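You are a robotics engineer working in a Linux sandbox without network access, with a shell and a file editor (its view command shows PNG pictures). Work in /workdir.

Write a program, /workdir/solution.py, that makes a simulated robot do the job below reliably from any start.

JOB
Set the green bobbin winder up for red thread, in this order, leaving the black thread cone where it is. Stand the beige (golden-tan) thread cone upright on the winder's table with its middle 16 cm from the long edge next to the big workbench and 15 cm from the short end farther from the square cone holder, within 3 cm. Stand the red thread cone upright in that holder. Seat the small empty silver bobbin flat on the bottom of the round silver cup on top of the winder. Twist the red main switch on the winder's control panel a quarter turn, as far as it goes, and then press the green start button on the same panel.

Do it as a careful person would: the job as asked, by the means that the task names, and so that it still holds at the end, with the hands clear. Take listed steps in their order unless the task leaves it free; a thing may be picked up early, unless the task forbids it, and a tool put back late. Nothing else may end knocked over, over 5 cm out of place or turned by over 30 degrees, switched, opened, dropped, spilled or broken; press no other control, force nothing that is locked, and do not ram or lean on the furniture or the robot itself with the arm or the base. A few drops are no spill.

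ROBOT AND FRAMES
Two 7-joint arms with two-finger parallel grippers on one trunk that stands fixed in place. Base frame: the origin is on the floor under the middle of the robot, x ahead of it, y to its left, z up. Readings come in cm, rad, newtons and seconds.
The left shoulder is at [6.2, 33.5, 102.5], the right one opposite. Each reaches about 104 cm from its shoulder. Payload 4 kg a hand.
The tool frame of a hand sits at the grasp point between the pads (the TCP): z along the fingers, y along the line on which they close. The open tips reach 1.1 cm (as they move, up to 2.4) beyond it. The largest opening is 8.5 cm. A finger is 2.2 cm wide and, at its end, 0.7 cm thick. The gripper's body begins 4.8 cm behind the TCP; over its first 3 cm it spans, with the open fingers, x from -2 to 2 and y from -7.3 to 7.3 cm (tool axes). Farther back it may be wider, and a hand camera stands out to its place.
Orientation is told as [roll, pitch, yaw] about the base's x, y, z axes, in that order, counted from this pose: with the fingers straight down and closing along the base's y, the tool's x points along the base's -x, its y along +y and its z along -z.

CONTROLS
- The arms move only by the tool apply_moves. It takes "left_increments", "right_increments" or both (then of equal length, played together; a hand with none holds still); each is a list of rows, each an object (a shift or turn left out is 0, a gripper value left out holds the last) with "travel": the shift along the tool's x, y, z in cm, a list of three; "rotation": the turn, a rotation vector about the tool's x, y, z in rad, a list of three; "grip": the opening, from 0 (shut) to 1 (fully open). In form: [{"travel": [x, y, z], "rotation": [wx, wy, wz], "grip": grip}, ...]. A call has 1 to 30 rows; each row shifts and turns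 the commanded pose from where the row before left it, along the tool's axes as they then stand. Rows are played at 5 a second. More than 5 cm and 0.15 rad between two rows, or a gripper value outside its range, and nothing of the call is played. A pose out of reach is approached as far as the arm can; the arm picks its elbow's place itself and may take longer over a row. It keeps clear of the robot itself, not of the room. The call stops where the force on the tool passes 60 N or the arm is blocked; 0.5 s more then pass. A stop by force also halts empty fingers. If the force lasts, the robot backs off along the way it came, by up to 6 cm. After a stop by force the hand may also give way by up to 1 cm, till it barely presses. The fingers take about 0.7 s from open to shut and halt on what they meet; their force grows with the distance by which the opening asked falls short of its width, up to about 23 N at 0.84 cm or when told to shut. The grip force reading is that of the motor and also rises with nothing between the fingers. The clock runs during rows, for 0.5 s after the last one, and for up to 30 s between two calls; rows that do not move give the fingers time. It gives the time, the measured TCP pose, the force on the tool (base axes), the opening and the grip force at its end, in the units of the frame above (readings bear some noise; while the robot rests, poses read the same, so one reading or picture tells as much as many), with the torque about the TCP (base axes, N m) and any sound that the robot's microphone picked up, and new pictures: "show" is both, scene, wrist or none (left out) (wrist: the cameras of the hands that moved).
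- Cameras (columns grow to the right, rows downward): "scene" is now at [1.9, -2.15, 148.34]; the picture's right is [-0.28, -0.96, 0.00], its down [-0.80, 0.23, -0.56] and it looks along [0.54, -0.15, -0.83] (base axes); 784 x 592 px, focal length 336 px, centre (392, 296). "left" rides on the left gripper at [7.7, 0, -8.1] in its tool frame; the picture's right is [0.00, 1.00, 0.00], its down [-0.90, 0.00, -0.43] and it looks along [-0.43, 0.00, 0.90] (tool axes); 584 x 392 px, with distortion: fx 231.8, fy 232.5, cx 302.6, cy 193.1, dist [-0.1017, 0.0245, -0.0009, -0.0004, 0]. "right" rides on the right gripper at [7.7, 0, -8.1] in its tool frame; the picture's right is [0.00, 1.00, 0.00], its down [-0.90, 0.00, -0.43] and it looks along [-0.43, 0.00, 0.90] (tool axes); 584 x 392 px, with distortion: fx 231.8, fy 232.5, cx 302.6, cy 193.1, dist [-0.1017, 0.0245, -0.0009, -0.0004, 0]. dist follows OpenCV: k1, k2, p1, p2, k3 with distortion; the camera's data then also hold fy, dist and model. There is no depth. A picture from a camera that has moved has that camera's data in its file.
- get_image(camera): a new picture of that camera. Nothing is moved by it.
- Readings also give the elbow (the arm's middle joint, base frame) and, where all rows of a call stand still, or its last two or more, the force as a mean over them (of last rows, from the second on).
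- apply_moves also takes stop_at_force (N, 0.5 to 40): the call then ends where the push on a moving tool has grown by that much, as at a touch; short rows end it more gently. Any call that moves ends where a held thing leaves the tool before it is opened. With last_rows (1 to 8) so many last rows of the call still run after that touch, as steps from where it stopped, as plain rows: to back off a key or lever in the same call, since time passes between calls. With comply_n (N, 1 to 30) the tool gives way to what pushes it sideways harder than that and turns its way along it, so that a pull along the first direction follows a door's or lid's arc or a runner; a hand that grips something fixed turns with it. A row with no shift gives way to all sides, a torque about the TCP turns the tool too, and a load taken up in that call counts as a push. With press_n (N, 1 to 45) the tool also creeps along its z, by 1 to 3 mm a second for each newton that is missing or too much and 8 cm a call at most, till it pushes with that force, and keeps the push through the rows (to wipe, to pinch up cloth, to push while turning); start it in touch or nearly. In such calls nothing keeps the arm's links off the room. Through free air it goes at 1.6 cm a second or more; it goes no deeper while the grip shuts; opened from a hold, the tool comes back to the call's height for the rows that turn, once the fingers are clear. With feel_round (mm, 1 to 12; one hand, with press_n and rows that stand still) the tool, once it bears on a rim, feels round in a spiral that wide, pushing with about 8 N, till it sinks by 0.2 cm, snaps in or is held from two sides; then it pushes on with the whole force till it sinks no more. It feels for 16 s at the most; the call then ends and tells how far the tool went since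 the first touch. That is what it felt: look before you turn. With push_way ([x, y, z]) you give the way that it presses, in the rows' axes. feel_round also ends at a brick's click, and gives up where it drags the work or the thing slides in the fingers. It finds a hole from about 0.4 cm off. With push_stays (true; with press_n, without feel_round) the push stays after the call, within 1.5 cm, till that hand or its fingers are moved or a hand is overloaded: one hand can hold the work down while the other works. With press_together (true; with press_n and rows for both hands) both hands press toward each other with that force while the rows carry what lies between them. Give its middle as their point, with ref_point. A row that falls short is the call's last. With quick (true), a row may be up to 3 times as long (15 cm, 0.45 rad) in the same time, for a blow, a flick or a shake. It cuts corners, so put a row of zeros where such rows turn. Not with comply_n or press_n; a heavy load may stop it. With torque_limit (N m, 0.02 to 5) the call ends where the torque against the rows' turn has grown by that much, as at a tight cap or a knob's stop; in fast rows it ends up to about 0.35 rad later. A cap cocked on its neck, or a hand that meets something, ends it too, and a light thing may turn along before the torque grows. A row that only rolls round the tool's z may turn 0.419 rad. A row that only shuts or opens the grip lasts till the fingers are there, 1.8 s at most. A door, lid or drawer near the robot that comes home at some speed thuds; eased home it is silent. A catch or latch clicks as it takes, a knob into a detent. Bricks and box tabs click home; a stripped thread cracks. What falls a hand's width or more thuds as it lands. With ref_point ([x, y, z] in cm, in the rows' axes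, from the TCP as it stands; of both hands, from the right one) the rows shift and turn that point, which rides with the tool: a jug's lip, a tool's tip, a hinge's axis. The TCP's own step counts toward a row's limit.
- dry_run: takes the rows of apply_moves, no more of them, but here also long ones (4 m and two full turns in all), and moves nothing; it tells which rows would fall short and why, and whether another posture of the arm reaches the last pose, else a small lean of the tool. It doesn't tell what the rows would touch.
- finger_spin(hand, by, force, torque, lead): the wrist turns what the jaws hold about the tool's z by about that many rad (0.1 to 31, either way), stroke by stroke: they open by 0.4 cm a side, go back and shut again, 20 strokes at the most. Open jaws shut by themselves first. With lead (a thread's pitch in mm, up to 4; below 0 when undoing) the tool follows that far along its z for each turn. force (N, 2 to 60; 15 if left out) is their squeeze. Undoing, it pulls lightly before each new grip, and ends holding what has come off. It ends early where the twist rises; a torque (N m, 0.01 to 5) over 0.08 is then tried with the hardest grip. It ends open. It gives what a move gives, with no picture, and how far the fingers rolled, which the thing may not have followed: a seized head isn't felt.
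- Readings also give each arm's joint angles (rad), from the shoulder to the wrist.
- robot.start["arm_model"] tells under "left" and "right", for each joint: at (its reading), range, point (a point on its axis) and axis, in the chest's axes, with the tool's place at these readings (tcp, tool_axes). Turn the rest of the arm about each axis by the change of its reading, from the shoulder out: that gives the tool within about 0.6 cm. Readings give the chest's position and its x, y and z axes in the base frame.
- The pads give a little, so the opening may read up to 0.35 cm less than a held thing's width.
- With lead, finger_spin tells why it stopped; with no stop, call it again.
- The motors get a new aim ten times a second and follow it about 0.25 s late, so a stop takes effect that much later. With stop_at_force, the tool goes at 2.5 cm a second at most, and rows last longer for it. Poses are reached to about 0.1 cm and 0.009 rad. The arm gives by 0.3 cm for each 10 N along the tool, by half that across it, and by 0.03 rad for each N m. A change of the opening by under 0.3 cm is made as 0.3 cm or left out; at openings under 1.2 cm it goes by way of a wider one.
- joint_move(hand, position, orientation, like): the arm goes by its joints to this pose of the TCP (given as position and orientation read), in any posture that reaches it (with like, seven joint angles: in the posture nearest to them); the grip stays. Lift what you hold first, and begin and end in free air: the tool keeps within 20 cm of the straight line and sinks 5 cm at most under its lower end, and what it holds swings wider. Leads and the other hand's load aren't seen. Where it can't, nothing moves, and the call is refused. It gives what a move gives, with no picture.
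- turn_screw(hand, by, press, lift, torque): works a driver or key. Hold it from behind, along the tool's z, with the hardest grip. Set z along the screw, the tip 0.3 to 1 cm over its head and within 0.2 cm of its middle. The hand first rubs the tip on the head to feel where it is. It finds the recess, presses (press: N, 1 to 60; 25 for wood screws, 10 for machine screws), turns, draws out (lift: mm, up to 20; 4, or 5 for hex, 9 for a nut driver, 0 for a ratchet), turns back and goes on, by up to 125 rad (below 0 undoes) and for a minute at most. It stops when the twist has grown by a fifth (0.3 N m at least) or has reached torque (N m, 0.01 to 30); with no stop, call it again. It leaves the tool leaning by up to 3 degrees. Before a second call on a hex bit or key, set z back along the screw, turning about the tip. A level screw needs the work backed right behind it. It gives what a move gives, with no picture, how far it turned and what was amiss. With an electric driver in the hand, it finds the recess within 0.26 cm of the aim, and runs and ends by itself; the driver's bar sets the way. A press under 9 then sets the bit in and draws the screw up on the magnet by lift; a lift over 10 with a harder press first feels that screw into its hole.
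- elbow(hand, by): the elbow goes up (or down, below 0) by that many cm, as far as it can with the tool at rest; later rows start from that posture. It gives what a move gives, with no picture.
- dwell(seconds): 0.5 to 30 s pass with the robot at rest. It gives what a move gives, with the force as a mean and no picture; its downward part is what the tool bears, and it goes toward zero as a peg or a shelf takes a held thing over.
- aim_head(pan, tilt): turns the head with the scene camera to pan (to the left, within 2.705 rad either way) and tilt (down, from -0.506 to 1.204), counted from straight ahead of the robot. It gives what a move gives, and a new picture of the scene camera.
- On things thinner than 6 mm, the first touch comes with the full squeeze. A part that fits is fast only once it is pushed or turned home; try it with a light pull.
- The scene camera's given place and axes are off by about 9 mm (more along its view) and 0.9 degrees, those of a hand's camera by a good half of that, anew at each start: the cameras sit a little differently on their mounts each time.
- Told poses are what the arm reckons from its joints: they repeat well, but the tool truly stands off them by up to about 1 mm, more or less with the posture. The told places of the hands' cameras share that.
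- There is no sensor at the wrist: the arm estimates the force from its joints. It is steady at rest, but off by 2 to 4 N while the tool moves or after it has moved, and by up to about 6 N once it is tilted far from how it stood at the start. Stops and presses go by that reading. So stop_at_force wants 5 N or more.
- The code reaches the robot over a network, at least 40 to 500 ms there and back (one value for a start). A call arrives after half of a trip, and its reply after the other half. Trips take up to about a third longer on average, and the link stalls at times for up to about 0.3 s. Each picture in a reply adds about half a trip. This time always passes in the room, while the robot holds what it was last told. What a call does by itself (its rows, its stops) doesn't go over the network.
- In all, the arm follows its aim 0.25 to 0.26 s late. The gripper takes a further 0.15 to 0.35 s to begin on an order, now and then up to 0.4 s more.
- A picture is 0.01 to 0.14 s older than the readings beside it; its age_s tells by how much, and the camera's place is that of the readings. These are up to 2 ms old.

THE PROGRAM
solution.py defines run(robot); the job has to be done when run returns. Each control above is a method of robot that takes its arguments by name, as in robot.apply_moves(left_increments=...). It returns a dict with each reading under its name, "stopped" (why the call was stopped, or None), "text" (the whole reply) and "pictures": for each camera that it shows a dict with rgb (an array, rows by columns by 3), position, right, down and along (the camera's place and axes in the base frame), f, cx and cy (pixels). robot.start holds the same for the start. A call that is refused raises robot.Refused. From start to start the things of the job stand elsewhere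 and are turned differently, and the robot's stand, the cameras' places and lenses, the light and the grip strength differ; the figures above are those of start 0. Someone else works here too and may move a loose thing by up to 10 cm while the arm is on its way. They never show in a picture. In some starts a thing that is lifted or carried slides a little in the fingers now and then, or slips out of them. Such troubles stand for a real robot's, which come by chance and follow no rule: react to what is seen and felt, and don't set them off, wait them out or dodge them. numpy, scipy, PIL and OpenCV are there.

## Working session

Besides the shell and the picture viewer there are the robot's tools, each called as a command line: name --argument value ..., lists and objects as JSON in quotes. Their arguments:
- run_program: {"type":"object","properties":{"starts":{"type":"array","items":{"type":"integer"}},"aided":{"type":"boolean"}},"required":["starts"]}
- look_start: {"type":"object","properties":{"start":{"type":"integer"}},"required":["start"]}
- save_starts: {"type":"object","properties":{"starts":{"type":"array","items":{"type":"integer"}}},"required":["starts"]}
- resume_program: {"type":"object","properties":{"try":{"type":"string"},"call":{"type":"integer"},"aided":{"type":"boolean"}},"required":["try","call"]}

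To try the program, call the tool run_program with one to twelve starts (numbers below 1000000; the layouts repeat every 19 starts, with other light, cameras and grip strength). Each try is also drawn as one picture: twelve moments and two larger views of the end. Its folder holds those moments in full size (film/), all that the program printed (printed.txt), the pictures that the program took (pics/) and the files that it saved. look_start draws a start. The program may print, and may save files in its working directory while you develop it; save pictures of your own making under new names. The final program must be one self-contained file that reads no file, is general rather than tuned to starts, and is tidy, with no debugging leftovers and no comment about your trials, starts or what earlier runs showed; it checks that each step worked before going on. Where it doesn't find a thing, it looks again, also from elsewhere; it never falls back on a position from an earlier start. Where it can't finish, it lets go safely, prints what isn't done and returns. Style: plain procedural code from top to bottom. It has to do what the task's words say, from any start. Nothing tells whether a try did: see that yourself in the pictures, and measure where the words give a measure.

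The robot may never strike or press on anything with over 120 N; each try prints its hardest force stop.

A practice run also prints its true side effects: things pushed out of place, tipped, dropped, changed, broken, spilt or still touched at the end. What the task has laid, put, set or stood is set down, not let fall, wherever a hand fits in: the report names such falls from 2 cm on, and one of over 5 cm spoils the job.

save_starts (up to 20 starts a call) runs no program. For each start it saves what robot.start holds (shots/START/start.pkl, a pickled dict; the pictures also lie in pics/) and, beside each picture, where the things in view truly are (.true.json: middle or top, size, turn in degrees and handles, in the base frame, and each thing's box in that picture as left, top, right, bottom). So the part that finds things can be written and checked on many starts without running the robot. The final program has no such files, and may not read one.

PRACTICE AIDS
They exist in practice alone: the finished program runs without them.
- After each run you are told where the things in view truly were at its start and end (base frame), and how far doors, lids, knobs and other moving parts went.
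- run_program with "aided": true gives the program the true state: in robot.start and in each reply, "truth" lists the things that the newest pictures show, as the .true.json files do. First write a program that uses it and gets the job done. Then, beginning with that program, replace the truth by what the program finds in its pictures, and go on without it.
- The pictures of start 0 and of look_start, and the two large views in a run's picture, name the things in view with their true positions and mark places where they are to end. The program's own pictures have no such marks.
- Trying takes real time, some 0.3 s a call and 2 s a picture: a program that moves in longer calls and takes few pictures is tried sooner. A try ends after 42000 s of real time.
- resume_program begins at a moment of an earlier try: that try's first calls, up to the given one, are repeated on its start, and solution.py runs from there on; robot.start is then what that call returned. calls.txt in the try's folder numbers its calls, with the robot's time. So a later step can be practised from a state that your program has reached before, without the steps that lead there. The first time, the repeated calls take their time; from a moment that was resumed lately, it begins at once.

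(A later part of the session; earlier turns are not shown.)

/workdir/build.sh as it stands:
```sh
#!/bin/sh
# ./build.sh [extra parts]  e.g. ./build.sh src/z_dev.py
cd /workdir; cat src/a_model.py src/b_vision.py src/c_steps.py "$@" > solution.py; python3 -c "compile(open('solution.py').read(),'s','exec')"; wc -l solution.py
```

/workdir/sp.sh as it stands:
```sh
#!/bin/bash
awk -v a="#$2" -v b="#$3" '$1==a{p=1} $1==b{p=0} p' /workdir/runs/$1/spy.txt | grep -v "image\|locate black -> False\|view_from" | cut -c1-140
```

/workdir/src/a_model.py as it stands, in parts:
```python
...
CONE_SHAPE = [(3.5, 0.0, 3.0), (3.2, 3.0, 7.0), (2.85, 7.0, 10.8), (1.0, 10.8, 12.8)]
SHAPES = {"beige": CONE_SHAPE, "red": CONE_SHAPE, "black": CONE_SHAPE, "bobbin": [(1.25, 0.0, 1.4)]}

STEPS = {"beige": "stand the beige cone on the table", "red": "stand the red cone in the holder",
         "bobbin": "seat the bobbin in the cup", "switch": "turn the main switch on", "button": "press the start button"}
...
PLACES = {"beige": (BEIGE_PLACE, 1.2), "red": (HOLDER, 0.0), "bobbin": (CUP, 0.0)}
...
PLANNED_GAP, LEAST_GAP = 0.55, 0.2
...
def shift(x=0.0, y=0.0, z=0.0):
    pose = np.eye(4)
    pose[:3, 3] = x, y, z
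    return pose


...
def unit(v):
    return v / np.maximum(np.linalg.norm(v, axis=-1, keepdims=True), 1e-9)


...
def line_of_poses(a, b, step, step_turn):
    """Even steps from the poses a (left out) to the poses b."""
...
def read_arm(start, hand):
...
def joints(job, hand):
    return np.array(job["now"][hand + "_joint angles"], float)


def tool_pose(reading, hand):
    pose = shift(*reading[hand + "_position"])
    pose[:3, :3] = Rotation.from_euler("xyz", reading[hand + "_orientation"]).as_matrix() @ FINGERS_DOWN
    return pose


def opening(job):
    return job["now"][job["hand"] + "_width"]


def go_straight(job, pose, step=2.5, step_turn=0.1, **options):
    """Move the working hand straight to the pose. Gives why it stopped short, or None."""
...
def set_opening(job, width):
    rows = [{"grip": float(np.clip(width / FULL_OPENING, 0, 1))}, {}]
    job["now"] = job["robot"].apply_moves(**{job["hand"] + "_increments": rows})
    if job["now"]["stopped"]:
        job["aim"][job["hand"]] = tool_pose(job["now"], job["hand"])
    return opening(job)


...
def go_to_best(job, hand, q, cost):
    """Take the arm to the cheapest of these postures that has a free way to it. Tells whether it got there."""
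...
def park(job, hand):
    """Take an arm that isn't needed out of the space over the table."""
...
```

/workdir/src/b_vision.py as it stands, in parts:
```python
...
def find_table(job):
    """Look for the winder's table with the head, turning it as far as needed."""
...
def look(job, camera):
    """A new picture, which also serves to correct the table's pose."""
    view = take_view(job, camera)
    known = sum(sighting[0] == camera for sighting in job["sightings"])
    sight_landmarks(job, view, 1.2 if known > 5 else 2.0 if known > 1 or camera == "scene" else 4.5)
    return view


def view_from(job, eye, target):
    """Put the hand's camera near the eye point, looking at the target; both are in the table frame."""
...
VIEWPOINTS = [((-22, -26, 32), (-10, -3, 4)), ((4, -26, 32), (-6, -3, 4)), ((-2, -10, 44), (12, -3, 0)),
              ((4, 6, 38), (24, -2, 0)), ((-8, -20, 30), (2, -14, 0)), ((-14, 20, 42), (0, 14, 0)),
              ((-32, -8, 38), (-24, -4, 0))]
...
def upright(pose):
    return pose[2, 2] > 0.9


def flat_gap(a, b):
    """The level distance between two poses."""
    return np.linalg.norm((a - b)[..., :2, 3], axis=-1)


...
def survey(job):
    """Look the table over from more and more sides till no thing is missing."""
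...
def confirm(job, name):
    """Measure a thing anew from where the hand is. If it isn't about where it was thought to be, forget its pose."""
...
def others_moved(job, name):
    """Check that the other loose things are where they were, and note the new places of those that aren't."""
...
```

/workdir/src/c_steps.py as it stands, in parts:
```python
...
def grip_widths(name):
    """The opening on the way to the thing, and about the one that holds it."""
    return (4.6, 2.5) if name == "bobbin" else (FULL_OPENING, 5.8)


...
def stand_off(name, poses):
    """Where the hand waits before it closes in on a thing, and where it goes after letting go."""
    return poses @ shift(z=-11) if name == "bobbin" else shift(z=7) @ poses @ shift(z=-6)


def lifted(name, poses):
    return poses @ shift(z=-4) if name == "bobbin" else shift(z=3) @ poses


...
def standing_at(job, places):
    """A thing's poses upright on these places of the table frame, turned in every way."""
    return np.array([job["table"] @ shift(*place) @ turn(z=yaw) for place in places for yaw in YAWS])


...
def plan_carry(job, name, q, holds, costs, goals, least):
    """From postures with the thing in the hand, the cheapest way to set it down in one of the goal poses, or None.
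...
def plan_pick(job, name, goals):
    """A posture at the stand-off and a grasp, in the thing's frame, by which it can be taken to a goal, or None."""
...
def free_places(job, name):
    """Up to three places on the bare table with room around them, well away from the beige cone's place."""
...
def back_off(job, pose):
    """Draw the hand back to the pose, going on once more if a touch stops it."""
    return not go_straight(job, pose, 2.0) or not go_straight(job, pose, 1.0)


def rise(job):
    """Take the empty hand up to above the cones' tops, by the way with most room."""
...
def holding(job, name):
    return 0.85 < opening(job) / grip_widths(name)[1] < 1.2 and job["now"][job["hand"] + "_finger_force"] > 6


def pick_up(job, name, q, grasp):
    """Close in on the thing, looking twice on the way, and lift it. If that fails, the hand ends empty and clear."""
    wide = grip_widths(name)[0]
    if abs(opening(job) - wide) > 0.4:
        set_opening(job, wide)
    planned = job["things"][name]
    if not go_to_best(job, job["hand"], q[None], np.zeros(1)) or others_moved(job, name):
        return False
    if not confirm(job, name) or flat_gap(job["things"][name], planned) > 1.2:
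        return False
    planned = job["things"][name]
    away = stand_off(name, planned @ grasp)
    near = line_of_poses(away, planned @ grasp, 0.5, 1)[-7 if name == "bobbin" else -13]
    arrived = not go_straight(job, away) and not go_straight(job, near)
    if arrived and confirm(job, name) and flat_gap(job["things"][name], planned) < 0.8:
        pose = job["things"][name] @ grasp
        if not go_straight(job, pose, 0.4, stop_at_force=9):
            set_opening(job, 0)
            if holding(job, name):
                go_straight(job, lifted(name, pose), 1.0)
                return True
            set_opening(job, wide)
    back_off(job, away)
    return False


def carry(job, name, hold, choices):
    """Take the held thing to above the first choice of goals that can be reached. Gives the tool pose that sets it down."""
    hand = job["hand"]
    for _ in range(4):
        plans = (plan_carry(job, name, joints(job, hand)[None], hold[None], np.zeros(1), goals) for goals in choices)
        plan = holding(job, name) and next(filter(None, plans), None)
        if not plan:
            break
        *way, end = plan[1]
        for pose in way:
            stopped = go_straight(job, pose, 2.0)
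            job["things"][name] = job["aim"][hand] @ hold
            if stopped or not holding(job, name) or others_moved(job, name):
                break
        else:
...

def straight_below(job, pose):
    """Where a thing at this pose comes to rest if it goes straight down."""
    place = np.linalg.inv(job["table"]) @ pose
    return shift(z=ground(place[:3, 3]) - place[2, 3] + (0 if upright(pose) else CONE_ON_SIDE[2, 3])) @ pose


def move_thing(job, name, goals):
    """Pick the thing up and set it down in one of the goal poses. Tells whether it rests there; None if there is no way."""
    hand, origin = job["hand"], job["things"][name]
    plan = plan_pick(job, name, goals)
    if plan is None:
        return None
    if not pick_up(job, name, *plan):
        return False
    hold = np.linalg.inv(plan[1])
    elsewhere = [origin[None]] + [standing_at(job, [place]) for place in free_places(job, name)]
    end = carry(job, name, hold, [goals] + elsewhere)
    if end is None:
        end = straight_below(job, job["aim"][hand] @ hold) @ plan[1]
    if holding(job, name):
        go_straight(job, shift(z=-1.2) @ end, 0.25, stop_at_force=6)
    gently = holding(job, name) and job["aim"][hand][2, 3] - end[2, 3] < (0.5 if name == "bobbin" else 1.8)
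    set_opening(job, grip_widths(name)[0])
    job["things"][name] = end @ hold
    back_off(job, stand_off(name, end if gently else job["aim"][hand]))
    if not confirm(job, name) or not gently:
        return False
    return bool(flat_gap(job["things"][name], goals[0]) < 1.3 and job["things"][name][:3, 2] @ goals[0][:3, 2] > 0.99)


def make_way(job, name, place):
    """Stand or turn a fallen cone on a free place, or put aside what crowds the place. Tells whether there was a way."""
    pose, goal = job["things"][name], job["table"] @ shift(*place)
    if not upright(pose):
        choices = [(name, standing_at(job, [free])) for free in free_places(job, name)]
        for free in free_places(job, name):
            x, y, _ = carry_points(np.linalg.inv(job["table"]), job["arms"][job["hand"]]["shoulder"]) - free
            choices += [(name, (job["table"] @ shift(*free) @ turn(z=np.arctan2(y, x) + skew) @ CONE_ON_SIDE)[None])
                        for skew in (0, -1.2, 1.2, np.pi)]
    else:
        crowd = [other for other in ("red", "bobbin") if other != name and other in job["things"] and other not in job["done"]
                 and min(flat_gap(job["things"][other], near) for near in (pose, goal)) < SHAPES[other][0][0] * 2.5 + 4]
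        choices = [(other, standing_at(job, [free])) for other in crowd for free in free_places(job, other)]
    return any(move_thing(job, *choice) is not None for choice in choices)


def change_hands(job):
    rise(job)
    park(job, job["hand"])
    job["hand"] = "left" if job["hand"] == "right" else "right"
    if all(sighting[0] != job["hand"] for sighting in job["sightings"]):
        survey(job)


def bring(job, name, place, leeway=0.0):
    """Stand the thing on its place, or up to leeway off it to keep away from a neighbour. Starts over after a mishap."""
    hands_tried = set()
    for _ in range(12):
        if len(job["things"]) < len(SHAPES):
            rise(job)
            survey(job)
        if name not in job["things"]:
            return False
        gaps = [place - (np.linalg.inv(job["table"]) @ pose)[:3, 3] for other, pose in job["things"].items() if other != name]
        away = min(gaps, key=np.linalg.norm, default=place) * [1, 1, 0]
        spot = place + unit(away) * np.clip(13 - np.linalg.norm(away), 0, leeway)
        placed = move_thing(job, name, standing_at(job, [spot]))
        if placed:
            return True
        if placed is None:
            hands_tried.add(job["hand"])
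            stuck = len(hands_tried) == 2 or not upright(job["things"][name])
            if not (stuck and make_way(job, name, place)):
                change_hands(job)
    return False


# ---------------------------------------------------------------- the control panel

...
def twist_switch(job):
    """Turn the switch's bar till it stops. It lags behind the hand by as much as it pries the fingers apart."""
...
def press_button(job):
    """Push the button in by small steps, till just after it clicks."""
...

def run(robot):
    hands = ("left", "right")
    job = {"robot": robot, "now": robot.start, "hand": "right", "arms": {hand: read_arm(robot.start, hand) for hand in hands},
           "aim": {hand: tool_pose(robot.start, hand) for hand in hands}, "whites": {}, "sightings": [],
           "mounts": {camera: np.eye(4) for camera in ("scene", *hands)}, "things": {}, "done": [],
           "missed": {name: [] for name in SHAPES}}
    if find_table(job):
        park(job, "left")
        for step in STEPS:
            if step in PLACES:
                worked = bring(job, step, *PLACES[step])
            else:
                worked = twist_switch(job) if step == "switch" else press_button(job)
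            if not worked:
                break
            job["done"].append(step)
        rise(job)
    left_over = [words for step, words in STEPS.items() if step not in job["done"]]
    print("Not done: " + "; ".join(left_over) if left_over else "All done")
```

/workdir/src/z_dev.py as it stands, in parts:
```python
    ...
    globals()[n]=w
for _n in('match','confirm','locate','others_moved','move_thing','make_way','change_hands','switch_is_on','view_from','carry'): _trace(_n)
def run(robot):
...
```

```bash
cd /workdir && ./sp.sh 008_start18 14 75 | cut -c1-120; cat runs/008_start18/printed.txt
```

```text
#14 joint r t27.9 [59.53, -12.02, 110.87] F[-0.2, -1.5, -1.4] w8.52 g0.1  
   locate beige -> True at [-30.    6.    6.9] up1 err 0.30
   locate red -> True at [21.5 -7.2  6.4] up1 err 0.20
   locate black -> True at [ 33.  -11.6   6.4] up1 err 12.11
   locate bobbin -> True at [-14.7 -12.3   0.7] up1 err 0.14
#17 joint r t39.0 [60.71, 10.5, 118.17] F[1.0, 1.6, 2.1] w8.52 g0.1  
#18 joint r t41.4 [57.57, 18.69, 117.86] F[-0.3, 2.2, 3.3] w8.52 g0.1  
#19 joint r t43.8 [47.36, 16.48, 106.68] F[0.1, 0.9, 1.9] w8.52 g0.0  
#20 joint r t46.2 [28.11, 5.25, 97.73] F[-1.4, 0.8, 0.6] w8.52 g0.0  
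   confirm beige -> True fit 0.93 seen 1.0 at [-29.9   6.    6.9] up1 err 0.17
#24 apply r1 t48.9 [28.22, 5.38, 97.72] F[-1.9, 0.5, 0.9] w8.52 g0.0  
#25 apply r3 t50.1 [30.19, 4.35, 91.84] F[1.2, -0.9, 2.1] w8.52 g0.1  
   confirm beige -> True fit 0.95 seen 1.0 at [-30.    6.    6.9] up1 err 0.13
#27 apply r15 t54.5 [31.94, 3.43, 86.49] F[-1.4, -0.1, 3.4] w8.52 g0.0  
#28 apply r2 t56.6 [31.93, 3.42, 86.52] F[-1.4, 0.4, 3.1] w5.76 g24.8  
#29 apply r3 t57.8 [31.93, 3.44, 89.45] F[-0.6, 0.2, -1.6] w5.76 g24.9  
#30 apply r2 t59.3 [32.04, 3.39, 93.01] F[-0.7, -1.7, 0.5] w5.76 g25.3  
#33 apply r9 t63.1 [32.69, -13.62, 92.97] F[-0.2, -1.0, 1.2] w5.76 g24.0  
#36 apply r6 t66.6 [41.93, -19.23, 93.0] F[0.0, -0.6, -0.7] w5.76 g25.3  
#39 apply r5 t70.0 [50.95, -18.84, 93.02] F[-1.4, -0.2, 0.5] w5.76 g24.5  
#42 apply r10 t74.6 [68.75, -14.13, 92.93] F[-0.4, -2.1, 1.6] w5.76 g24.9  
#45 apply r11 t79.7 [79.98, 4.38, 92.94] F[0.2, 0.2, 1.1] w5.76 g25.4  
#48 apply r4 t83.3 [86.91, 5.64, 93.01] F[1.2, -0.3, -1.3] w5.76 g24.4  
   carry beige -> ..
#51 apply r30 t92.3 [86.89, 5.61, 86.06] F[-1.9, 1.2, 2.8] w5.76 g24.6 stopped in row 30 (right hand): the force on the 
#52 apply r2 t93.9 [86.89, 5.61, 86.06] F[-1.9, 1.1, 2.4] w8.52 g0.0  
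#53 apply r7 t95.9 [82.48, 5.55, 97.17] F[-0.1, 1.2, 1.5] w8.52 g0.1  
   confirm beige -> True fit 0.99 seen 1.0 at [24.9  6.   6.4] up1 err 0.08
   move_thing beige -> True
#55 joint r t100.2 [80.13, -5.59, 97.18] F[-0.9, -1.0, 1.3] w8.52 g0.0  
   confirm red -> True fit 0.98 seen 1.0 at [21.6 -7.2  6.4] up1 err 0.02
#59 apply r1 t104.7 [80.26, -5.75, 97.27] F[-0.5, -1.5, 1.6] w8.52 g0.0  
#60 apply r3 t105.9 [82.17, -6.77, 91.42] F[-1.3, -0.5, 2.8] w8.52 g0.2  
   confirm red -> True fit 0.99 seen 1.0 at [21.6 -7.3  6.4] up1 err 0.08
#62 apply r15 t110.8 [83.99, -7.69, 85.93] F[-1.1, -1.5, 1.1] w8.52 g0.0  
#63 apply r2 t112.9 [83.97, -7.65, 85.97] F[-1.3, -1.6, 0.5] w5.76 g24.8  
#64 apply r3 t114.3 [83.94, -7.7, 88.96] F[-1.8, -2.7, 0.5] w5.76 g25.1  
#65 apply r3 t116.2 [84.0, -7.71, 92.98] F[0.0, -2.2, -1.1] w5.76 g24.7  
#68 apply r4 t120.6 [77.46, -11.74, 92.94] F[-0.7, -1.2, 2.5] w0.0 g18.4 stopped in row 4 (right hand): the held thing l
   carry red -> None
#69 apply r2 t122.6 [77.47, -11.76, 92.89] F[-1.3, -1.0, 3.1] w8.52 g0.0  
#70 apply r7 t124.6 [73.65, -9.76, 104.2] F[1.2, -1.1, 2.1] w8.52 g0.2  
   confirm red -> True fit 0.93 seen 1.0 at [18.  -9.6  6.4] up1 err 0.03
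   move_thing red -> False
#72 joint r t128.3 [76.67, -8.23, 97.18] F[-1.8, -2.2, 2.4] w8.52 g0.0  
#68 stopped in row 4 (right hand): the held thing left the tool; the comma 
#68 carry red -> None
#71 move_thing red -> False
#100 move_thing red -> False
All done
cpu 97
```

```bash
cd /workdir && python3 - <<'EOF'
c=open('src/c_steps.py').read()
i=c.index('def pick_up(');j=c.index('def straight_below(')
c=c[:i]+'''def pick_up(job, name, q, grasp):
    """Close in on the thing, looking twice on the way, and lift it. If that fails, the hand ends empty and clear."""
    wide = grip_widths(name)[0]
    if abs(opening(job) - wide) > 0.4:
        set_opening(job, wide)
    planned = job["things"][name]
    if not go_to_best(job, job["hand"], q[None], np.zeros(1)) or others_moved(job, name):
        return False
    if not confirm(job, name) or flat_gap(job["things"][name], planned) > 1.2:
        return False
    planned = job["things"][name]
    away = stand_off(name, planned @ grasp)
    near = line_of_poses(away, planned @ grasp, 0.5, 1)[-7 if name == "bobbin" else -13]
    arrived = not go_straight(job, away) and not go_straight(job, near)
    if arrived and confirm(job, name) and flat_gap(job["things"][name], planned) < 0.8:
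        pose = job["things"][name] @ grasp
        if not go_straight(job, pose, 0.4, stop_at_force=9):
            job["hold"], job["held width"] = np.linalg.inv(grasp), set_opening(job, 0)
            if holding(job, name):
                go_straight(job, lifted(name, pose), 1.0)
                return True
            set_opening(job, wide)
    back_off(job, away)
    return False


def track_load(job, name):
    """Note where the held thing is. Gives how far a cone has slid since the last time, which its taper tells."""
    slide = 0.0
    if name != "bobbin" and holding(job, name):
        slide = (job["held width"] - opening(job)) / CONE_TAPER
        job["hold"], job["held width"] = job["hold"] @ shift(z=-slide), opening(job)
    job["things"][name] = job["aim"][job["hand"]] @ job["hold"]
    return slide


def carry(job, name, choices):
    """Take the held thing to above the first choice of goals that can be reached. Gives the goal pose, or None."""
    track_load(job, name)
    for _ in range(5):
        q, hold = joints(job, job["hand"]), job["hold"]
        plans = (plan_carry(job, name, q[None], hold[None], np.zeros(1), goals, LEAST_GAP) for goals in choices)
        plan = holding(job, name) and next(filter(None, plans), None)
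        if not plan:
            break
        *way, end = plan[1]
        for pose in way:
            stopped = go_straight(job, pose, 2.0)
            if track_load(job, name) > 1.0 or stopped or not holding(job, name) or others_moved(job, name):
                break
        else:
            return end @ hold
    return None


'''+c[j:]
i=c.index('def move_thing(');j=c.index('def make_way(')
c=c[:i]+'''def rests_at(job, name, pose, within):
    seen = job["things"].get(name)
    return seen is not None and flat_gap(seen, pose) < within and seen[:3, 2] @ pose[:3, 2] > 0.99


def set_down(job, name, pose):
    """Lower the held thing till it touches, let go and look. Tells whether it was let go resting at the pose."""
    hand, end = job["hand"], job["aim"][job["hand"]].copy()
    end[2, 3] = (pose @ np.linalg.inv(job["hold"]))[2, 3]
    if holding(job, name):
        go_straight(job, shift(z=-1.2) @ end, 0.25, stop_at_force=6)
    gently = holding(job, name) and job["aim"][hand][2, 3] - end[2, 3] < (0.6 if name == "bobbin" else 1.5)
    set_opening(job, grip_widths(name)[0])
    job["things"][name] = pose
    back_off(job, stand_off(name, end if gently else job["aim"][hand]))
    return confirm(job, name) and gently and rests_at(job, name, pose, 1.3)


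def move_thing(job, name, goals):
    """Pick the thing up and set it down in one of the goal poses. Tells whether that worked; None if there is no way."""
    origin = job["things"][name]
    plan = plan_pick(job, name, goals)
    if plan is None:
        return None
    if not pick_up(job, name, *plan):
        return False
    elsewhere = [origin[None]] + [standing_at(job, [place]) for place in free_places(job, name)]
    pose = carry(job, name, [goals] + elsewhere)
    if not set_down(job, name, straight_below(job, job["things"][name]) if pose is None else pose):
        return False
    return True if rests_at(job, name, goals[0], 1.3) else None


'''+c[j:]
i=c.index('def bring(');j=c.index('# ---------------------------------------------------------------- the control panel')
c=c[:i]+'''def bring(job, name, place, leeway):
    """Stand the thing on its place, or up to leeway off it to keep away from a neighbour. Starts over after a mishap."""
    hands_tried = set()
    for _ in range(14):
        if len(job["things"]) < len(SHAPES):
            rise(job)
            survey(job)
        if name not in job["things"]:
            return False
        others = [np.linalg.inv(job["table"]) @ pose for other, pose in job["things"].items() if other != name]
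        away = min([place - pose[:3, 3] for pose in others], key=np.linalg.norm, default=place) * [1, 1, 0]
        spot = place + unit(away) * np.clip(13 - np.linalg.norm(away), 0, leeway)
        placed = move_thing(job, name, standing_at(job, [spot]))
        if placed:
            return True
        if placed is None:
            hands_tried.add(job["hand"])
            stuck = len(hands_tried) == 2 or np.linalg.norm(away) < 9 or not upright(job["things"][name])
            if not (stuck and make_way(job, name, place)):
                change_hands(job)
    return False


def still_placed(job, name):
    """Whether a thing is still where it was put. In doubt, it is searched for anew."""
    place, leeway = PLACES[name]
    if not rests_at(job, name, job["table"] @ shift(*place), leeway + 1.6):
        job["things"].pop(name, None)
        rise(job)
        survey(job)
    return rests_at(job, name, job["table"] @ shift(*place), leeway + 1.6)


'''+c[j:]
i=c.index('def run(robot)')
c=c[:i]+'''def work(job):
    """Take the steps in their order. Till the winder runs, a thing that has left its place is brought back."""
    park(job, "left")
    for _ in range(2 * len(STEPS)):
        step = next(step for step in STEPS if step not in job["done"])
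        if step in PLACES:
            worked = bring(job, step, *PLACES[step])
        else:
            worked = twist_switch(job) if step == "switch" else press_button(job)
        if worked:
            job["done"].append(step)
        if not worked or step == "button":
            break
        if all(name in job["done"] for name in PLACES):
            rise(job)
            view_from(job, *VIEWPOINTS[2])
            others_moved(job, None)
        job["done"] = [done for done in job["done"] if done not in PLACES or still_placed(job, done)]
    rise(job)


def run(robot):
    hands = ("left", "right")
    job = {"robot": robot, "now": robot.start, "hand": "right", "done": [],
           "arms": {hand: read_arm(robot.start, hand) for hand in hands},
           "aim": {hand: tool_pose(robot.start, hand) for hand in hands},
           "mounts": {camera: np.eye(4) for camera in ("scene", *hands)}, "whites": {}, "sightings": [],
           "things": {}, "missed": {name: [] for name in SHAPES}}
    if find_table(job):
        work(job)
    left_over = [words for step, words in STEPS.items() if step not in job["done"]]
    print("Not done: " + "; ".join(left_over) if left_over else "All done")
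'''
open('src/c_steps.py','w').write(c)
a=open('src/a_model.py').read()
a=a.replace('''SHAPES = {"beige"''','''CONE_TAPER = 0.175
SHAPES = {"beige"''')
open('src/a_model.py','w').write(a)
z=open('src/z_dev.py').read()
z=z.replace("'view_from','carry'","'view_from','carry','still_placed'")
open('src/z_dev.py','w').write(z)
EOF
./build.sh src/z_dev.py
```

```text
1349 solution.py
```

run_program --starts '[20,21,22,23,24,25,26,27,28,29]' --aided true

```text
start 20: the program ran to its end; ended at 268 s after 147 calls; force stops 0; side effects: none; picture: runs/009_start20/film.png
truly, at the start (base frame, cm): thread cone middle [32.6, -29.8, 84.9], turned 1.0 degrees; thread cone middle [83.0, -43.1, 84.4], turned -56.0 degrees; bobbin winder cone holder top [32.6, -29.8, 78.5], turned 1.0 degrees; bobbin middle [77.8, -27.6, 78.7], turned -53.0 degrees; bobbin winder cup top [67.7, -38.1, 81.6], turned 1.0 degrees; bobbin winder main switch middle [46.1, -44.0, 87.4], turned to -0.0 degrees (shut 0.0, open 90.0); bobbin winder start button middle [55.5, -42.9, 87.5], slid to -0.0 (shut 0.0, open 0.4); bagged pair middle [61.0, 20.0, 93.4], turned -19.0 degrees; bagged pair middle [55.6, 30.7, 104.5], turned 71.0 degrees; bobbin winder drive wheel middle [64.8, -27.2, 86.5], turned to -0.0 degrees (shut 0.0, open 360.0); bobbin winder turning cup middle [67.7, -38.1, 81.5], turned to 0.0 degrees (shut 0.0, open 360.0); lining scraps middle [41.5, 34.5, 92.5], turned 86.0 degrees
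truly, at the end (base frame, cm): thread cone middle [88.7, -28.9, 84.4], turned -59.0 degrees; thread cone middle [32.6, -29.9, 84.9], turned -11.0 degrees; bobbin winder cone holder top [32.6, -29.8, 78.5], turned 1.0 degrees; bobbin middle [67.7, -38.1, 82.3], turned -150.0 degrees; bobbin winder cup top [67.7, -38.1, 81.6], turned -110.0 degrees; bobbin winder main switch middle [46.2, -44.0, 87.4], turned to 90.0 degrees (shut 0.0, open 90.0); bobbin winder start button middle [55.5, -42.9, 87.5], slid to -0.0 (shut 0.0, open 0.4); bobbin winder turning cup middle [67.7, -38.1, 81.5], turned to 3849.3 degrees (shut 0.0, open 360.0); bobbin winder drive wheel middle [64.8, -27.2, 86.5], turned to 8561.7 degrees (shut 0.0, open 360.0); thread cone middle [95.9, -46.6, 84.4], turned 91.0 degrees; lining scraps middle [41.5, 34.5, 92.5], turned 86.0 degrees
truly, parts that move: bobbin winder main switch turns from 0 (shut) to 90 (open) degrees: -0 at the start, -0 to 90 on the way, 90 at the end; bobbin winder start button slides from 0 (shut) to 4 (open) mm: -0 at the start, -0 to 4 on the way, -0 at the end; bobbin winder drive wheel turns from 0 (shut) to 360 (open) degrees: -0 at the start, -0 to 8561.7 on the way, 8561.7 at the end; bobbin winder turning cup turns from 0 (shut) to 360 (open) degrees: 0 at the start, 0 to 3849.3 on the way, 3849.3 at the end
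All done
cpu 48

start 21: the program ran to its end; ended at 287 s after 153 calls; force stops 0; side effects: none; picture: runs/009_start21/film.png
truly, at the start (base frame, cm): thread cone middle [34.1, -6.7, 84.9], turned -1.0 degrees; winder table top [64.1, -13.0, 78.0], turned 179.0 degrees; thread cone middle [81.3, -31.8, 84.4], turned -18.0 degrees; bobbin middle [76.2, -22.6, 78.7], turned -33.0 degrees; bobbin winder cup top [69.0, -16.0, 81.6], turned -1.0 degrees; bobbin winder main switch middle [47.3, -21.3, 87.4], turned to -0.0 degrees (shut 0.0, open 90.0); bobbin winder start button middle [56.7, -20.5, 87.5], slid to -0.0 (shut 0.0, open 0.4); bobbin winder drive wheel middle [66.4, -5.0, 86.5], turned to -0.0 degrees (shut 0.0, open 360.0)
truly, at the end (base frame, cm): thread cone middle [89.2, -7.3, 84.4], turned 30.0 degrees; winder table top [64.1, -13.0, 78.0], turned 179.0 degrees; thread cone middle [34.0, -6.8, 84.9], turned -19.0 degrees; bobbin middle [69.1, -16.1, 82.3], turned 170.0 degrees; bobbin winder cup top [69.0, -16.0, 81.6], turned -172.0 degrees; bobbin winder main switch middle [47.3, -21.3, 87.4], turned to 90.0 degrees (shut 0.0, open 90.0); bobbin winder start button middle [56.7, -20.5, 87.5], slid to -0.0 (shut 0.0, open 0.4); bobbin winder turning cup middle [69.0, -16.0, 81.5], turned to 3788.3 degrees (shut 0.0, open 360.0); bobbin winder drive wheel middle [66.4, -5.0, 86.5], turned to 8287.2 degrees (shut 0.0, open 360.0); lining scraps middle [45.0, 57.3, 92.5], turned 84.0 degrees; bagged pair middle [58.9, 53.1, 104.5], turned 69.0 degrees; thread cone middle [96.9, -25.3, 84.4], turned 89.0 degrees
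truly, parts that move: bobbin winder main switch turns from 0 (shut) to 90 (open) degrees: -0 at the start, -0 to 90 on the way, 90 at the end; bobbin winder start button slides from 0 (shut) to 4 (open) mm: -0 at the start, -0 to 3.7 on the way, -0 at the end; bobbin winder drive wheel turns from 0 (shut) to 360 (open) degrees: -0 at the start, -0 to 8287.2 on the way, 8287.2 at the end; bobbin winder turning cup turns from 0 (shut) to 360 (open) degrees: 0 at the start, 0 to 3788.3 on the way, 3788.3 at the end
All done
cpu 67

start 22: the program ran to its end; ended at 397 s after 187 calls; force stops 0; side effects: none; picture: runs/009_start22/film.png
truly, at the start (base frame, cm): thread cone middle [38.4, 1.3, 84.9], turned 0.0 degrees; winder table top [68.3, -5.0, 78.0], turned 180.0 degrees; thread cone middle [92.0, -19.4, 84.4], turned 70.0 degrees; bobbin middle [63.5, -17.6, 78.7], turned 156.0 degrees; bobbin winder cup top [73.3, -8.0, 81.6], turned 0.0 degrees; bobbin winder main switch middle [51.5, -13.3, 87.4], turned to -0.0 degrees (shut 0.0, open 90.0); bobbin winder start button middle [61.0, -12.5, 87.5], slid to -0.0 (shut 0.0, open 0.4)
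truly, at the end (base frame, cm): thread cone middle [93.4, 0.7, 84.4], turned 75.0 degrees; winder table top [68.3, -5.0, 78.0], turned 180.0 degrees; thread cone middle [38.3, 1.3, 84.9], turned 58.0 degrees; bobbin middle [71.2, -13.4, 79.2], turned -101.0 degrees; bobbin winder cup top [73.3, -8.0, 81.6], turned 0.0 degrees; bobbin winder main switch middle [51.5, -13.3, 87.4], turned to -0.0 degrees (shut 0.0, open 90.0); bobbin winder start button middle [61.0, -12.5, 87.5], slid to -0.0 (shut 0.0, open 0.4); lining scraps middle [49.1, 65.3, 92.5], turned 84.0 degrees; bobbin winder drive wheel middle [70.6, 3.0, 86.5], turned to -0.0 degrees (shut 0.0, open 360.0)
truly, parts that move: bobbin winder main switch turns from 0 (shut) to 90 (open) degrees: -0 at the start, -0 to -0 on the way, -0 at the end; bobbin winder start button slides from 0 (shut) to 4 (open) mm: -0 at the start, -0 to -0 on the way, -0 at the end; bobbin winder turning cup turns from 0 (shut) to 360 (open) degrees: 0 at the start, 0 to 0 on the way, 0 at the end; bobbin winder drive wheel turns from 0 (shut) to 360 (open) degrees: -0 at the start, -0 to -0 on the way, -0 at the end
#14 locate black -> False
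#105 stopped in row 3 (right hand): the held thing left the tool; the comma 
#105 carry bobbin -> None
#109 confirm bobbin -> False fit 0.45 seen 1.0
#109 move_thing bobbin -> False
#119 locate bobbin -> False
#125 locate bobbin -> False
#131 locate bobbin -> False
#137 locate bobbin -> False
#150 confirm bobbin -> False fit 0.30 seen 1.0
#150 move_thing bobbin -> False
#163 locate bobbin -> False
#169 locate bobbin -> False
#175 locate bobbin -> False
#181 locate bobbin -> False
#187 locate bobbin -> False
Not done: seat the bobbin in the cup; turn the main switch on; press the start button
cpu 99

start 23: the program ran to its end; ended at 384 s after 195 calls; force stops 0; side effects: none; picture: runs/009_start23/film.png
truly, at the start (base frame, cm): thread cone middle [32.8, -0.2, 84.9], turned 5.0 degrees; winder table top [63.2, -3.5, 78.0], turned -175.0 degrees; thread cone middle [85.7, -20.0, 84.4], turned 45.0 degrees; bobbin middle [55.4, -19.2, 78.7], turned -37.0 degrees; bobbin winder cup top [68.5, -6.0, 81.6], turned 5.0 degrees; bobbin winder main switch middle [47.4, -13.4, 87.4], turned to -0.0 degrees (shut 0.0, open 90.0); bobbin winder start button middle [56.7, -11.7, 87.5], slid to -0.0 (shut 0.0, open 0.4); bobbin winder drive wheel middle [64.8, 4.7, 86.5], turned to -0.0 degrees (shut 0.0, open 360.0)
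truly, at the end (base frame, cm): thread cone middle [87.5, 4.8, 84.4], turned -55.0 degrees; winder table top [63.2, -3.5, 78.0], turned -175.0 degrees; thread cone middle [32.8, -0.5, 84.9], turned 95.0 degrees; bobbin middle [68.6, -6.0, 82.3], turned -170.0 degrees; bobbin winder cup top [68.5, -6.0, 81.6], turned -88.0 degrees; bobbin winder main switch middle [47.4, -13.4, 87.4], turned to 90.0 degrees (shut 0.0, open 90.0); bobbin winder start button middle [56.7, -11.7, 87.5], slid to -0.0 (shut 0.0, open 0.4); bobbin winder turning cup middle [68.5, -6.0, 81.5], turned to 3507.1 degrees (shut 0.0, open 360.0); bobbin winder drive wheel middle [64.8, 4.7, 86.5], turned to 7624.5 degrees (shut 0.0, open 360.0); lining scraps middle [37.2, 64.5, 92.5], turned 90.0 degrees; bagged pair middle [51.6, 61.8, 104.5], turned 75.0 degrees; thread cone middle [97.2, -12.5, 84.4], turned 95.0 degrees
truly, parts that move: bobbin winder main switch turns from 0 (shut) to 90 (open) degrees: -0 at the start, -0 to 90 on the way, 90 at the end; bobbin winder start button slides from 0 (shut) to 4 (open) mm: -0 at the start, -0 to 3.6 on the way, -0 at the end; bobbin winder drive wheel turns from 0 (shut) to 360 (open) degrees: -0 at the start, -0 to 7624.5 on the way, 7624.5 at the end; bobbin winder turning cup turns from 0 (shut) to 360 (open) degrees: 0 at the start, 0 to 3507.1 on the way, 3507.1 at the end
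#60 stopped in row 5 (right hand): the held thing left the tool; the comma 
#60 carry red -> None
#63 move_thing red -> False
#80 stopped in row 12 (right hand): the held thing left the tool; the comm 
#80 carry red -> None
#84 confirm red -> False fit 0.16 seen 1.0
#84 move_thing red -> False
All done
cpu 110

start 24: the program ran to its end; ended at 302 s after 173 calls; force stops 0; side effects: none; picture: runs/009_start24/film.png
truly, at the start (base frame, cm): thread cone middle [33.1, -3.6, 84.9], turned 3.0 degrees; winder table top [63.4, -8.1, 78.0], turned -177.0 degrees; thread cone middle [73.0, -26.9, 84.4], turned 96.0 degrees; bobbin winder cone holder top [33.1, -3.6, 78.5], turned 3.0 degrees; bobbin middle [50.4, -26.5, 78.7], turned -51.0 degrees; bobbin winder cup top [68.6, -10.8, 81.6], turned 3.0 degrees; bobbin winder main switch middle [47.1, -17.4, 87.4], turned to -0.0 degrees (shut 0.0, open 90.0); bobbin winder start button middle [56.5, -16.0, 87.5], slid to -0.0 (shut 0.0, open 0.4); bobbin winder drive wheel middle [65.2, 0.1, 86.5], turned to -0.0 degrees (shut 0.0, open 360.0); bobbin winder turning cup middle [68.6, -10.8, 81.5], turned to 0.0 degrees (shut 0.0, open 360.0)
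truly, at the end (base frame, cm): thread cone middle [88.4, -0.9, 84.4], turned -58.0 degrees; winder table top [63.4, -8.1, 78.0], turned -177.0 degrees; thread cone middle [33.2, -3.6, 84.9], turned 53.0 degrees; bobbin middle [68.5, -10.8, 82.3], turned 66.0 degrees; bobbin winder cup top [68.6, -10.8, 81.6], turned 120.0 degrees; bobbin winder main switch middle [47.2, -17.4, 87.4], turned to 90.0 degrees (shut 0.0, open 90.0); bobbin winder start button middle [56.5, -16.0, 87.5], slid to -0.0 (shut 0.0, open 0.4); bobbin winder turning cup middle [68.6, -10.8, 81.5], turned to 3717.5 degrees (shut 0.0, open 360.0); bobbin winder drive wheel middle [65.2, 0.1, 86.5], turned to 8105.7 degrees (shut 0.0, open 360.0); lining scraps middle [40.0, 60.9, 92.5], turned 88.0 degrees; bagged pair middle [54.2, 57.6, 104.5], turned 73.0 degrees; thread cone middle [97.0, -18.3, 84.4], turned 93.0 degrees
truly, parts that move: bobbin winder main switch turns from 0 (shut) to 90 (open) degrees: -0 at the start, -0 to 90 on the way, 90 at the end; bobbin winder start button slides from 0 (shut) to 4 (open) mm: -0 at the start, -0 to 4 on the way, -0 at the end; bobbin winder drive wheel turns from 0 (shut) to 360 (open) degrees: -0 at the start, -0 to 8105.7 on the way, 8105.7 at the end; bobbin winder turning cup turns from 0 (shut) to 360 (open) degrees: 0 at the start, 0 to 3717.5 on the way, 3717.5 at the end
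#78 stopped in row 9 (right hand): the held thing left the tool; the comma 
#78 carry red -> None
#81 move_thing red -> False
All done
cpu 84

start 25: the program ran to its end; ended at 288 s after 155 calls; force stops 0; side effects: none; picture: runs/009_start25/film.png
truly, at the start (base frame, cm): thread cone middle [35.3, -11.3, 84.9], turned 3.0 degrees; winder table top [65.6, -15.4, 78.0], turned -177.0 degrees; thread cone middle [89.2, -22.1, 84.4], turned -130.0 degrees; bobbin middle [75.8, -23.2, 78.7], turned 124.0 degrees; bobbin winder cup top [70.8, -18.1, 81.6], turned 3.0 degrees; bobbin winder main switch middle [49.4, -24.9, 87.4], turned to -0.0 degrees (shut 0.0, open 90.0); bobbin winder start button middle [58.8, -23.4, 87.5], slid to -0.0 (shut 0.0, open 0.4); bobbin winder drive wheel middle [67.4, -7.3, 86.5], turned to -0.0 degrees (shut 0.0, open 360.0)
truly, at the end (base frame, cm): thread cone middle [90.1, -7.7, 84.4], turned 34.0 degrees; winder table top [65.6, -15.4, 78.0], turned -177.0 degrees; thread cone middle [35.3, -11.2, 84.9], turned -146.0 degrees; bobbin middle [70.8, -18.1, 82.3], turned 176.0 degrees; bobbin winder cup top [70.8, -18.1, 81.6], turned 42.0 degrees; bobbin winder main switch middle [49.5, -24.9, 87.4], turned to 90.0 degrees (shut 0.0, open 90.0); bobbin winder start button middle [58.8, -23.4, 87.5], slid to -0.0 (shut 0.0, open 0.4); bobbin winder turning cup middle [70.8, -18.1, 81.5], turned to 3638.4 degrees (shut 0.0, open 360.0); bobbin winder drive wheel middle [67.4, -7.3, 86.5], turned to 7916.3 degrees (shut 0.0, open 360.0); lining scraps middle [41.7, 53.3, 92.5], turned 88.0 degrees; thread cone middle [99.3, -25.4, 84.4], turned 93.0 degrees; bagged pair middle [55.9, 50.1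, 104.5], turned 73.0 degrees
truly, parts that move: bobbin winder main switch turns from 0 (shut) to 90 (open) degrees: -0 at the start, -0 to 90 on the way, 90 at the end; bobbin winder start button slides from 0 (shut) to 4 (open) mm: -0 at the start, -0 to 3.8 on the way, -0 at the end; bobbin winder drive wheel turns from 0 (shut) to 360 (open) degrees: -0 at the start, -0 to 7916.3 on the way, 7916.3 at the end; bobbin winder turning cup turns from 0 (shut) to 360 (open) degrees: 0 at the start, 0 to 3638.4 on the way, 3638.4 at the end
All done
cpu 45

start 26: the program ran to its end; ended at 222 s after 141 calls; force stops 0; side effects: none; picture: runs/009_start26/film.png
truly, at the start (base frame, cm): thread cone middle [86.7, -16.5, 84.9], turned -131.0 degrees; winder table top [62.5, -35.2, 78.0], turned 49.0 degrees; thread cone middle [39.7, -45.5, 84.4], turned 75.0 degrees; bobbin winder cone holder top [86.7, -16.5, 78.5], turned -131.0 degrees; bobbin middle [52.2, -50.0, 78.7], turned -47.0 degrees; bobbin winder cup top [56.9, -37.0, 81.6], turned -131.0 degrees; bobbin winder main switch middle [67.1, -17.0, 87.4], turned to -0.0 degrees (shut 0.0, open 90.0); bobbin winder start button middle [61.6, -24.7, 87.5], slid to -0.0 (shut 0.0, open 0.4); nail box middle [82.5, 52.4, 92.7], turned -21.0 degrees; thread cone middle [31.7, -52.1, 84.4], turned -41.0 degrees; bobbin winder turning cup middle [56.9, -37.0, 81.5], turned to 0.0 degrees (shut 0.0, open 360.0); bobbin winder drive wheel middle [67.0, -42.1, 86.5], turned to -0.0 degrees (shut 0.0, open 360.0)
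truly, at the end (base frame, cm): thread cone middle [50.0, -59.2, 84.4], turned -177.0 degrees; winder table top [62.5, -35.2, 78.0], turned 49.0 degrees; thread cone middle [86.7, -16.6, 84.9], turned 119.0 degrees; bobbin winder cone holder top [86.7, -16.5, 78.5], turned -131.0 degrees; bobbin middle [56.9, -36.9, 82.3], turned -159.0 degrees; bobbin winder cup top [56.9, -37.0, 81.6], turned 90.0 degrees; bobbin winder main switch middle [67.1, -17.1, 87.4], turned to 90.0 degrees (shut 0.0, open 90.0); bobbin winder start button middle [61.6, -24.7, 87.5], slid to -0.0 (shut 0.0, open 0.4); nail box middle [82.5, 52.4, 92.7], turned -21.0 degrees; bobbin winder turning cup middle [56.9, -37.0, 81.5], turned to 3820.7 degrees (shut 0.0, open 360.0); bobbin winder drive wheel middle [67.0, -42.1, 86.5], turned to 8370.1 degrees (shut 0.0, open 360.0); thread cone middle [31.7, -52.1, 84.4], turned -41.0 degrees
truly, parts that move: bobbin winder main switch turns from 0 (shut) to 90 (open) degrees: -0 at the start, -0 to 90 on the way, 90 at the end; bobbin winder start button slides from 0 (shut) to 4 (open) mm: -0 at the start, -0 to 4 on the way, -0 at the end; bobbin winder turning cup turns from 0 (shut) to 360 (open) degrees: 0 at the start, 0 to 3820.7 on the way, 3820.7 at the end; bobbin winder drive wheel turns from 0 (shut) to 360 (open) degrees: -0 at the start, -0 to 8370.1 on the way, 8370.1 at the end
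All done
cpu 46

start 27: the program ran to its end; ended at 261 s after 151 calls; force stops 0; side effects: none; picture: runs/009_start27/film.png
truly, at the start (base frame, cm): thread cone middle [42.5, -15.2, 84.9], turned 4.0 degrees; thread cone middle [88.9, -30.0, 84.4], turned -21.0 degrees; bobbin winder cone holder top [42.5, -15.2, 78.5], turned 4.0 degrees; bobbin middle [64.0, -33.7, 78.7], turned 59.0 degrees; bobbin winder cup top [78.1, -21.7, 81.6], turned 4.0 degrees; bobbin winder main switch middle [56.8, -28.7, 87.4], turned to -0.0 degrees (shut 0.0, open 90.0); bobbin winder start button middle [66.1, -27.1, 87.5], slid to -0.0 (shut 0.0, open 0.4); bobbin winder drive wheel middle [74.6, -10.9, 86.5], turned to -0.0 degrees (shut 0.0, open 360.0); bagged pair middle [68.5, 36.1, 93.4], turned -16.0 degrees
truly, at the end (base frame, cm): thread cone middle [97.5, -11.6, 84.4], turned -56.0 degrees; thread cone middle [42.6, -15.2, 84.9], turned 9.0 degrees; bobbin middle [78.0, -21.6, 82.3], turned 95.0 degrees; bobbin winder cup top [78.1, -21.7, 81.6], turned -10.0 degrees; bobbin winder main switch middle [56.8, -28.7, 87.4], turned to 90.0 degrees (shut 0.0, open 90.0); bobbin winder start button middle [66.1, -27.1, 87.5], slid to -0.0 (shut 0.0, open 0.4); lining scraps middle [48.2, 49.5, 92.5], turned 89.0 degrees; bobbin winder turning cup middle [78.1, -21.7, 81.5], turned to 3225.8 degrees (shut 0.0, open 360.0); court shoe middle [51.4, 63.7, 94.1], turned 9.0 degrees; bagged pair middle [62.5, 46.4, 104.5], turned 74.0 degrees; bobbin winder drive wheel middle [74.6, -10.9, 86.5], turned to 7024.9 degrees (shut 0.0, open 360.0); bagged pair middle [68.5, 36.1, 93.4], turned -16.0 degrees; thread cone middle [106.6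, -28.7, 84.4], turned 94.0 degrees
truly, parts that move: bobbin winder main switch turns from 0 (shut) to 90 (open) degrees: -0 at the start, -0 to 90 on the way, 90 at the end; bobbin winder start button slides from 0 (shut) to 4 (open) mm: -0 at the start, -0 to 3.8 on the way, -0 at the end; bobbin winder drive wheel turns from 0 (shut) to 360 (open) degrees: -0 at the start, -0 to 7024.9 on the way, 7024.9 at the end; bobbin winder turning cup turns from 0 (shut) to 360 (open) degrees: 0 at the start, -4.4 to 3225.8 on the way, 3225.8 at the end
All done
cpu 63

start 28: the program ran to its end; ended at 277 s after 156 calls; force stops 0; side effects: none; picture: runs/009_start28/film.png
truly, at the start (base frame, cm): thread cone middle [41.9, -6.8, 84.9], turned 0.0 degrees; winder table top [71.9, -12.9, 78.0], turned 180.0 degrees; thread cone middle [94.1, -17.2, 84.4], turned 163.0 degrees; bobbin winder cone holder top [41.9, -6.8, 78.5], turned 0.0 degrees; bobbin middle [81.2, -28.1, 78.7], turned -166.0 degrees; bobbin winder cup top [76.9, -16.0, 81.6], turned 0.0 degrees; bobbin winder main switch middle [55.2, -21.3, 87.4], turned to -0.0 degrees (shut 0.0, open 90.0); bobbin winder start button middle [64.6, -20.5, 87.5], slid to -0.0 (shut 0.0, open 0.4); bobbin winder drive wheel middle [74.2, -5.0, 86.5], turned to -0.0 degrees (shut 0.0, open 360.0)
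truly, at the end (base frame, cm): thread cone middle [97.5, -6.2, 84.4], turned 44.0 degrees; winder table top [71.9, -12.9, 78.0], turned 180.0 degrees; thread cone middle [42.1, -6.9, 84.9], turned 148.0 degrees; bobbin middle [76.9, -15.9, 82.3], turned 134.0 degrees; bobbin winder cup top [76.9, -16.0, 81.6], turned -60.0 degrees; bobbin winder main switch middle [55.2, -21.3, 87.4], turned to 90.0 degrees (shut 0.0, open 90.0); bobbin winder start button middle [64.6, -20.5, 87.5], slid to -0.0 (shut 0.0, open 0.4); bobbin winder turning cup middle [76.9, -16.0, 81.5], turned to 3180.6 degrees (shut 0.0, open 360.0); lining scraps middle [52.5, 57.3, 92.5], turned 84.0 degrees; bobbin winder drive wheel middle [74.2, -5.0, 86.5], turned to 6916.3 degrees (shut 0.0, open 360.0); bagged pair middle [66.5, 53.1, 104.5], turned 69.0 degrees; bagged pair middle [71.7, 42.4, 93.4], turned -21.0 degrees; thread cone middle [104.9, -25.1, 84.4], turned 90.0 degrees
truly, parts that move: bobbin winder main switch turns from 0 (shut) to 90 (open) degrees: -0 at the start, -0 to 90 on the way, 90 at the end; bobbin winder start button slides from 0 (shut) to 4 (open) mm: -0 at the start, -0 to 3.4 on the way, -0 at the end; bobbin winder drive wheel turns from 0 (shut) to 360 (open) degrees: -0 at the start, -0 to 6916.3 on the way, 6916.3 at the end; bobbin winder turning cup turns from 0 (shut) to 360 (open) degrees: 0 at the start, -0.1 to 3180.6 on the way, 3180.6 at the end
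#15 locate bobbin -> False
All done
cpu 63

start 29: the program ran to its end; ended at 275 s after 150 calls; force stops 0; side effects: none; picture: runs/009_start29/film.png
truly, at the start (base frame, cm): thread cone middle [33.8, 6.4, 84.9], turned 4.0 degrees; winder table top [64.1, 2.3, 78.0], turned -176.0 degrees; thread cone middle [81.4, -12.8, 84.4], turned 150.0 degrees; bobbin winder cone holder top [33.8, 6.4, 78.5], turned 4.0 degrees; bobbin middle [73.2, -5.4, 78.7], turned 118.0 degrees; bobbin winder cup top [69.3, -0.3, 81.6], turned 4.0 degrees; bobbin winder main switch middle [48.0, -7.2, 87.4], turned to -0.0 degrees (shut 0.0, open 90.0); bobbin winder start button middle [57.3, -5.7, 87.5], slid to -0.0 (shut 0.0, open 0.4); bobbin winder drive wheel middle [65.9, 10.5, 86.5], turned to -0.0 degrees (shut 0.0, open 360.0); bobbin winder turning cup middle [69.3, -0.3, 81.5], turned to 0.0 degrees (shut 0.0, open 360.0)
truly, at the end (base frame, cm): thread cone middle [88.9, 9.9, 84.4], turned -57.0 degrees; winder table top [64.1, 2.3, 78.0], turned -176.0 degrees; thread cone middle [34.1, 6.5, 84.9], turned 150.0 degrees; bobbin winder cone holder top [33.8, 6.4, 78.5], turned 4.0 degrees; bobbin middle [69.3, -0.3, 82.3], turned -2.0 degrees; bobbin winder cup top [69.3, -0.3, 81.6], turned -116.0 degrees; bobbin winder main switch middle [48.0, -7.2, 87.4], turned to 90.0 degrees (shut 0.0, open 90.0); bobbin winder start button middle [57.3, -5.7, 87.5], slid to -0.0 (shut 0.0, open 0.4); bobbin winder turning cup middle [69.3, -0.3, 81.5], turned to 3840.4 degrees (shut 0.0, open 360.0); lining scraps middle [40.0, 71.0, 92.5], turned 88.0 degrees; court shoe middle [43.2, 85.2, 94.1], turned 8.0 degrees; bobbin winder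 drive wheel middle [65.9, 10.5, 86.5], turned to 8458.5 degrees (shut 0.0, open 360.0); bagged pair middle [54.2, 67.9, 104.5], turned 73.0 degrees; bagged pair middle [42.8, 100.6, 93.9], turned -168.0 degrees; thread cone middle [97.8, -7.5, 84.4], turned 94.0 degrees
truly, parts that move: bobbin winder main switch turns from 0 (shut) to 90 (open) degrees: -0 at the start, -0 to 90 on the way, 90 at the end; bobbin winder start button slides from 0 (shut) to 4 (open) mm: -0 at the start, -0 to 4 on the way, -0 at the end; bobbin winder drive wheel turns from 0 (shut) to 360 (open) degrees: -0 at the start, -0 to 8458.5 on the way, 8458.5 at the end; bobbin winder turning cup turns from 0 (shut) to 360 (open) degrees: 0 at the start, 0 to 3840.4 on the way, 3840.4 at the end
All done
cpu 62
```

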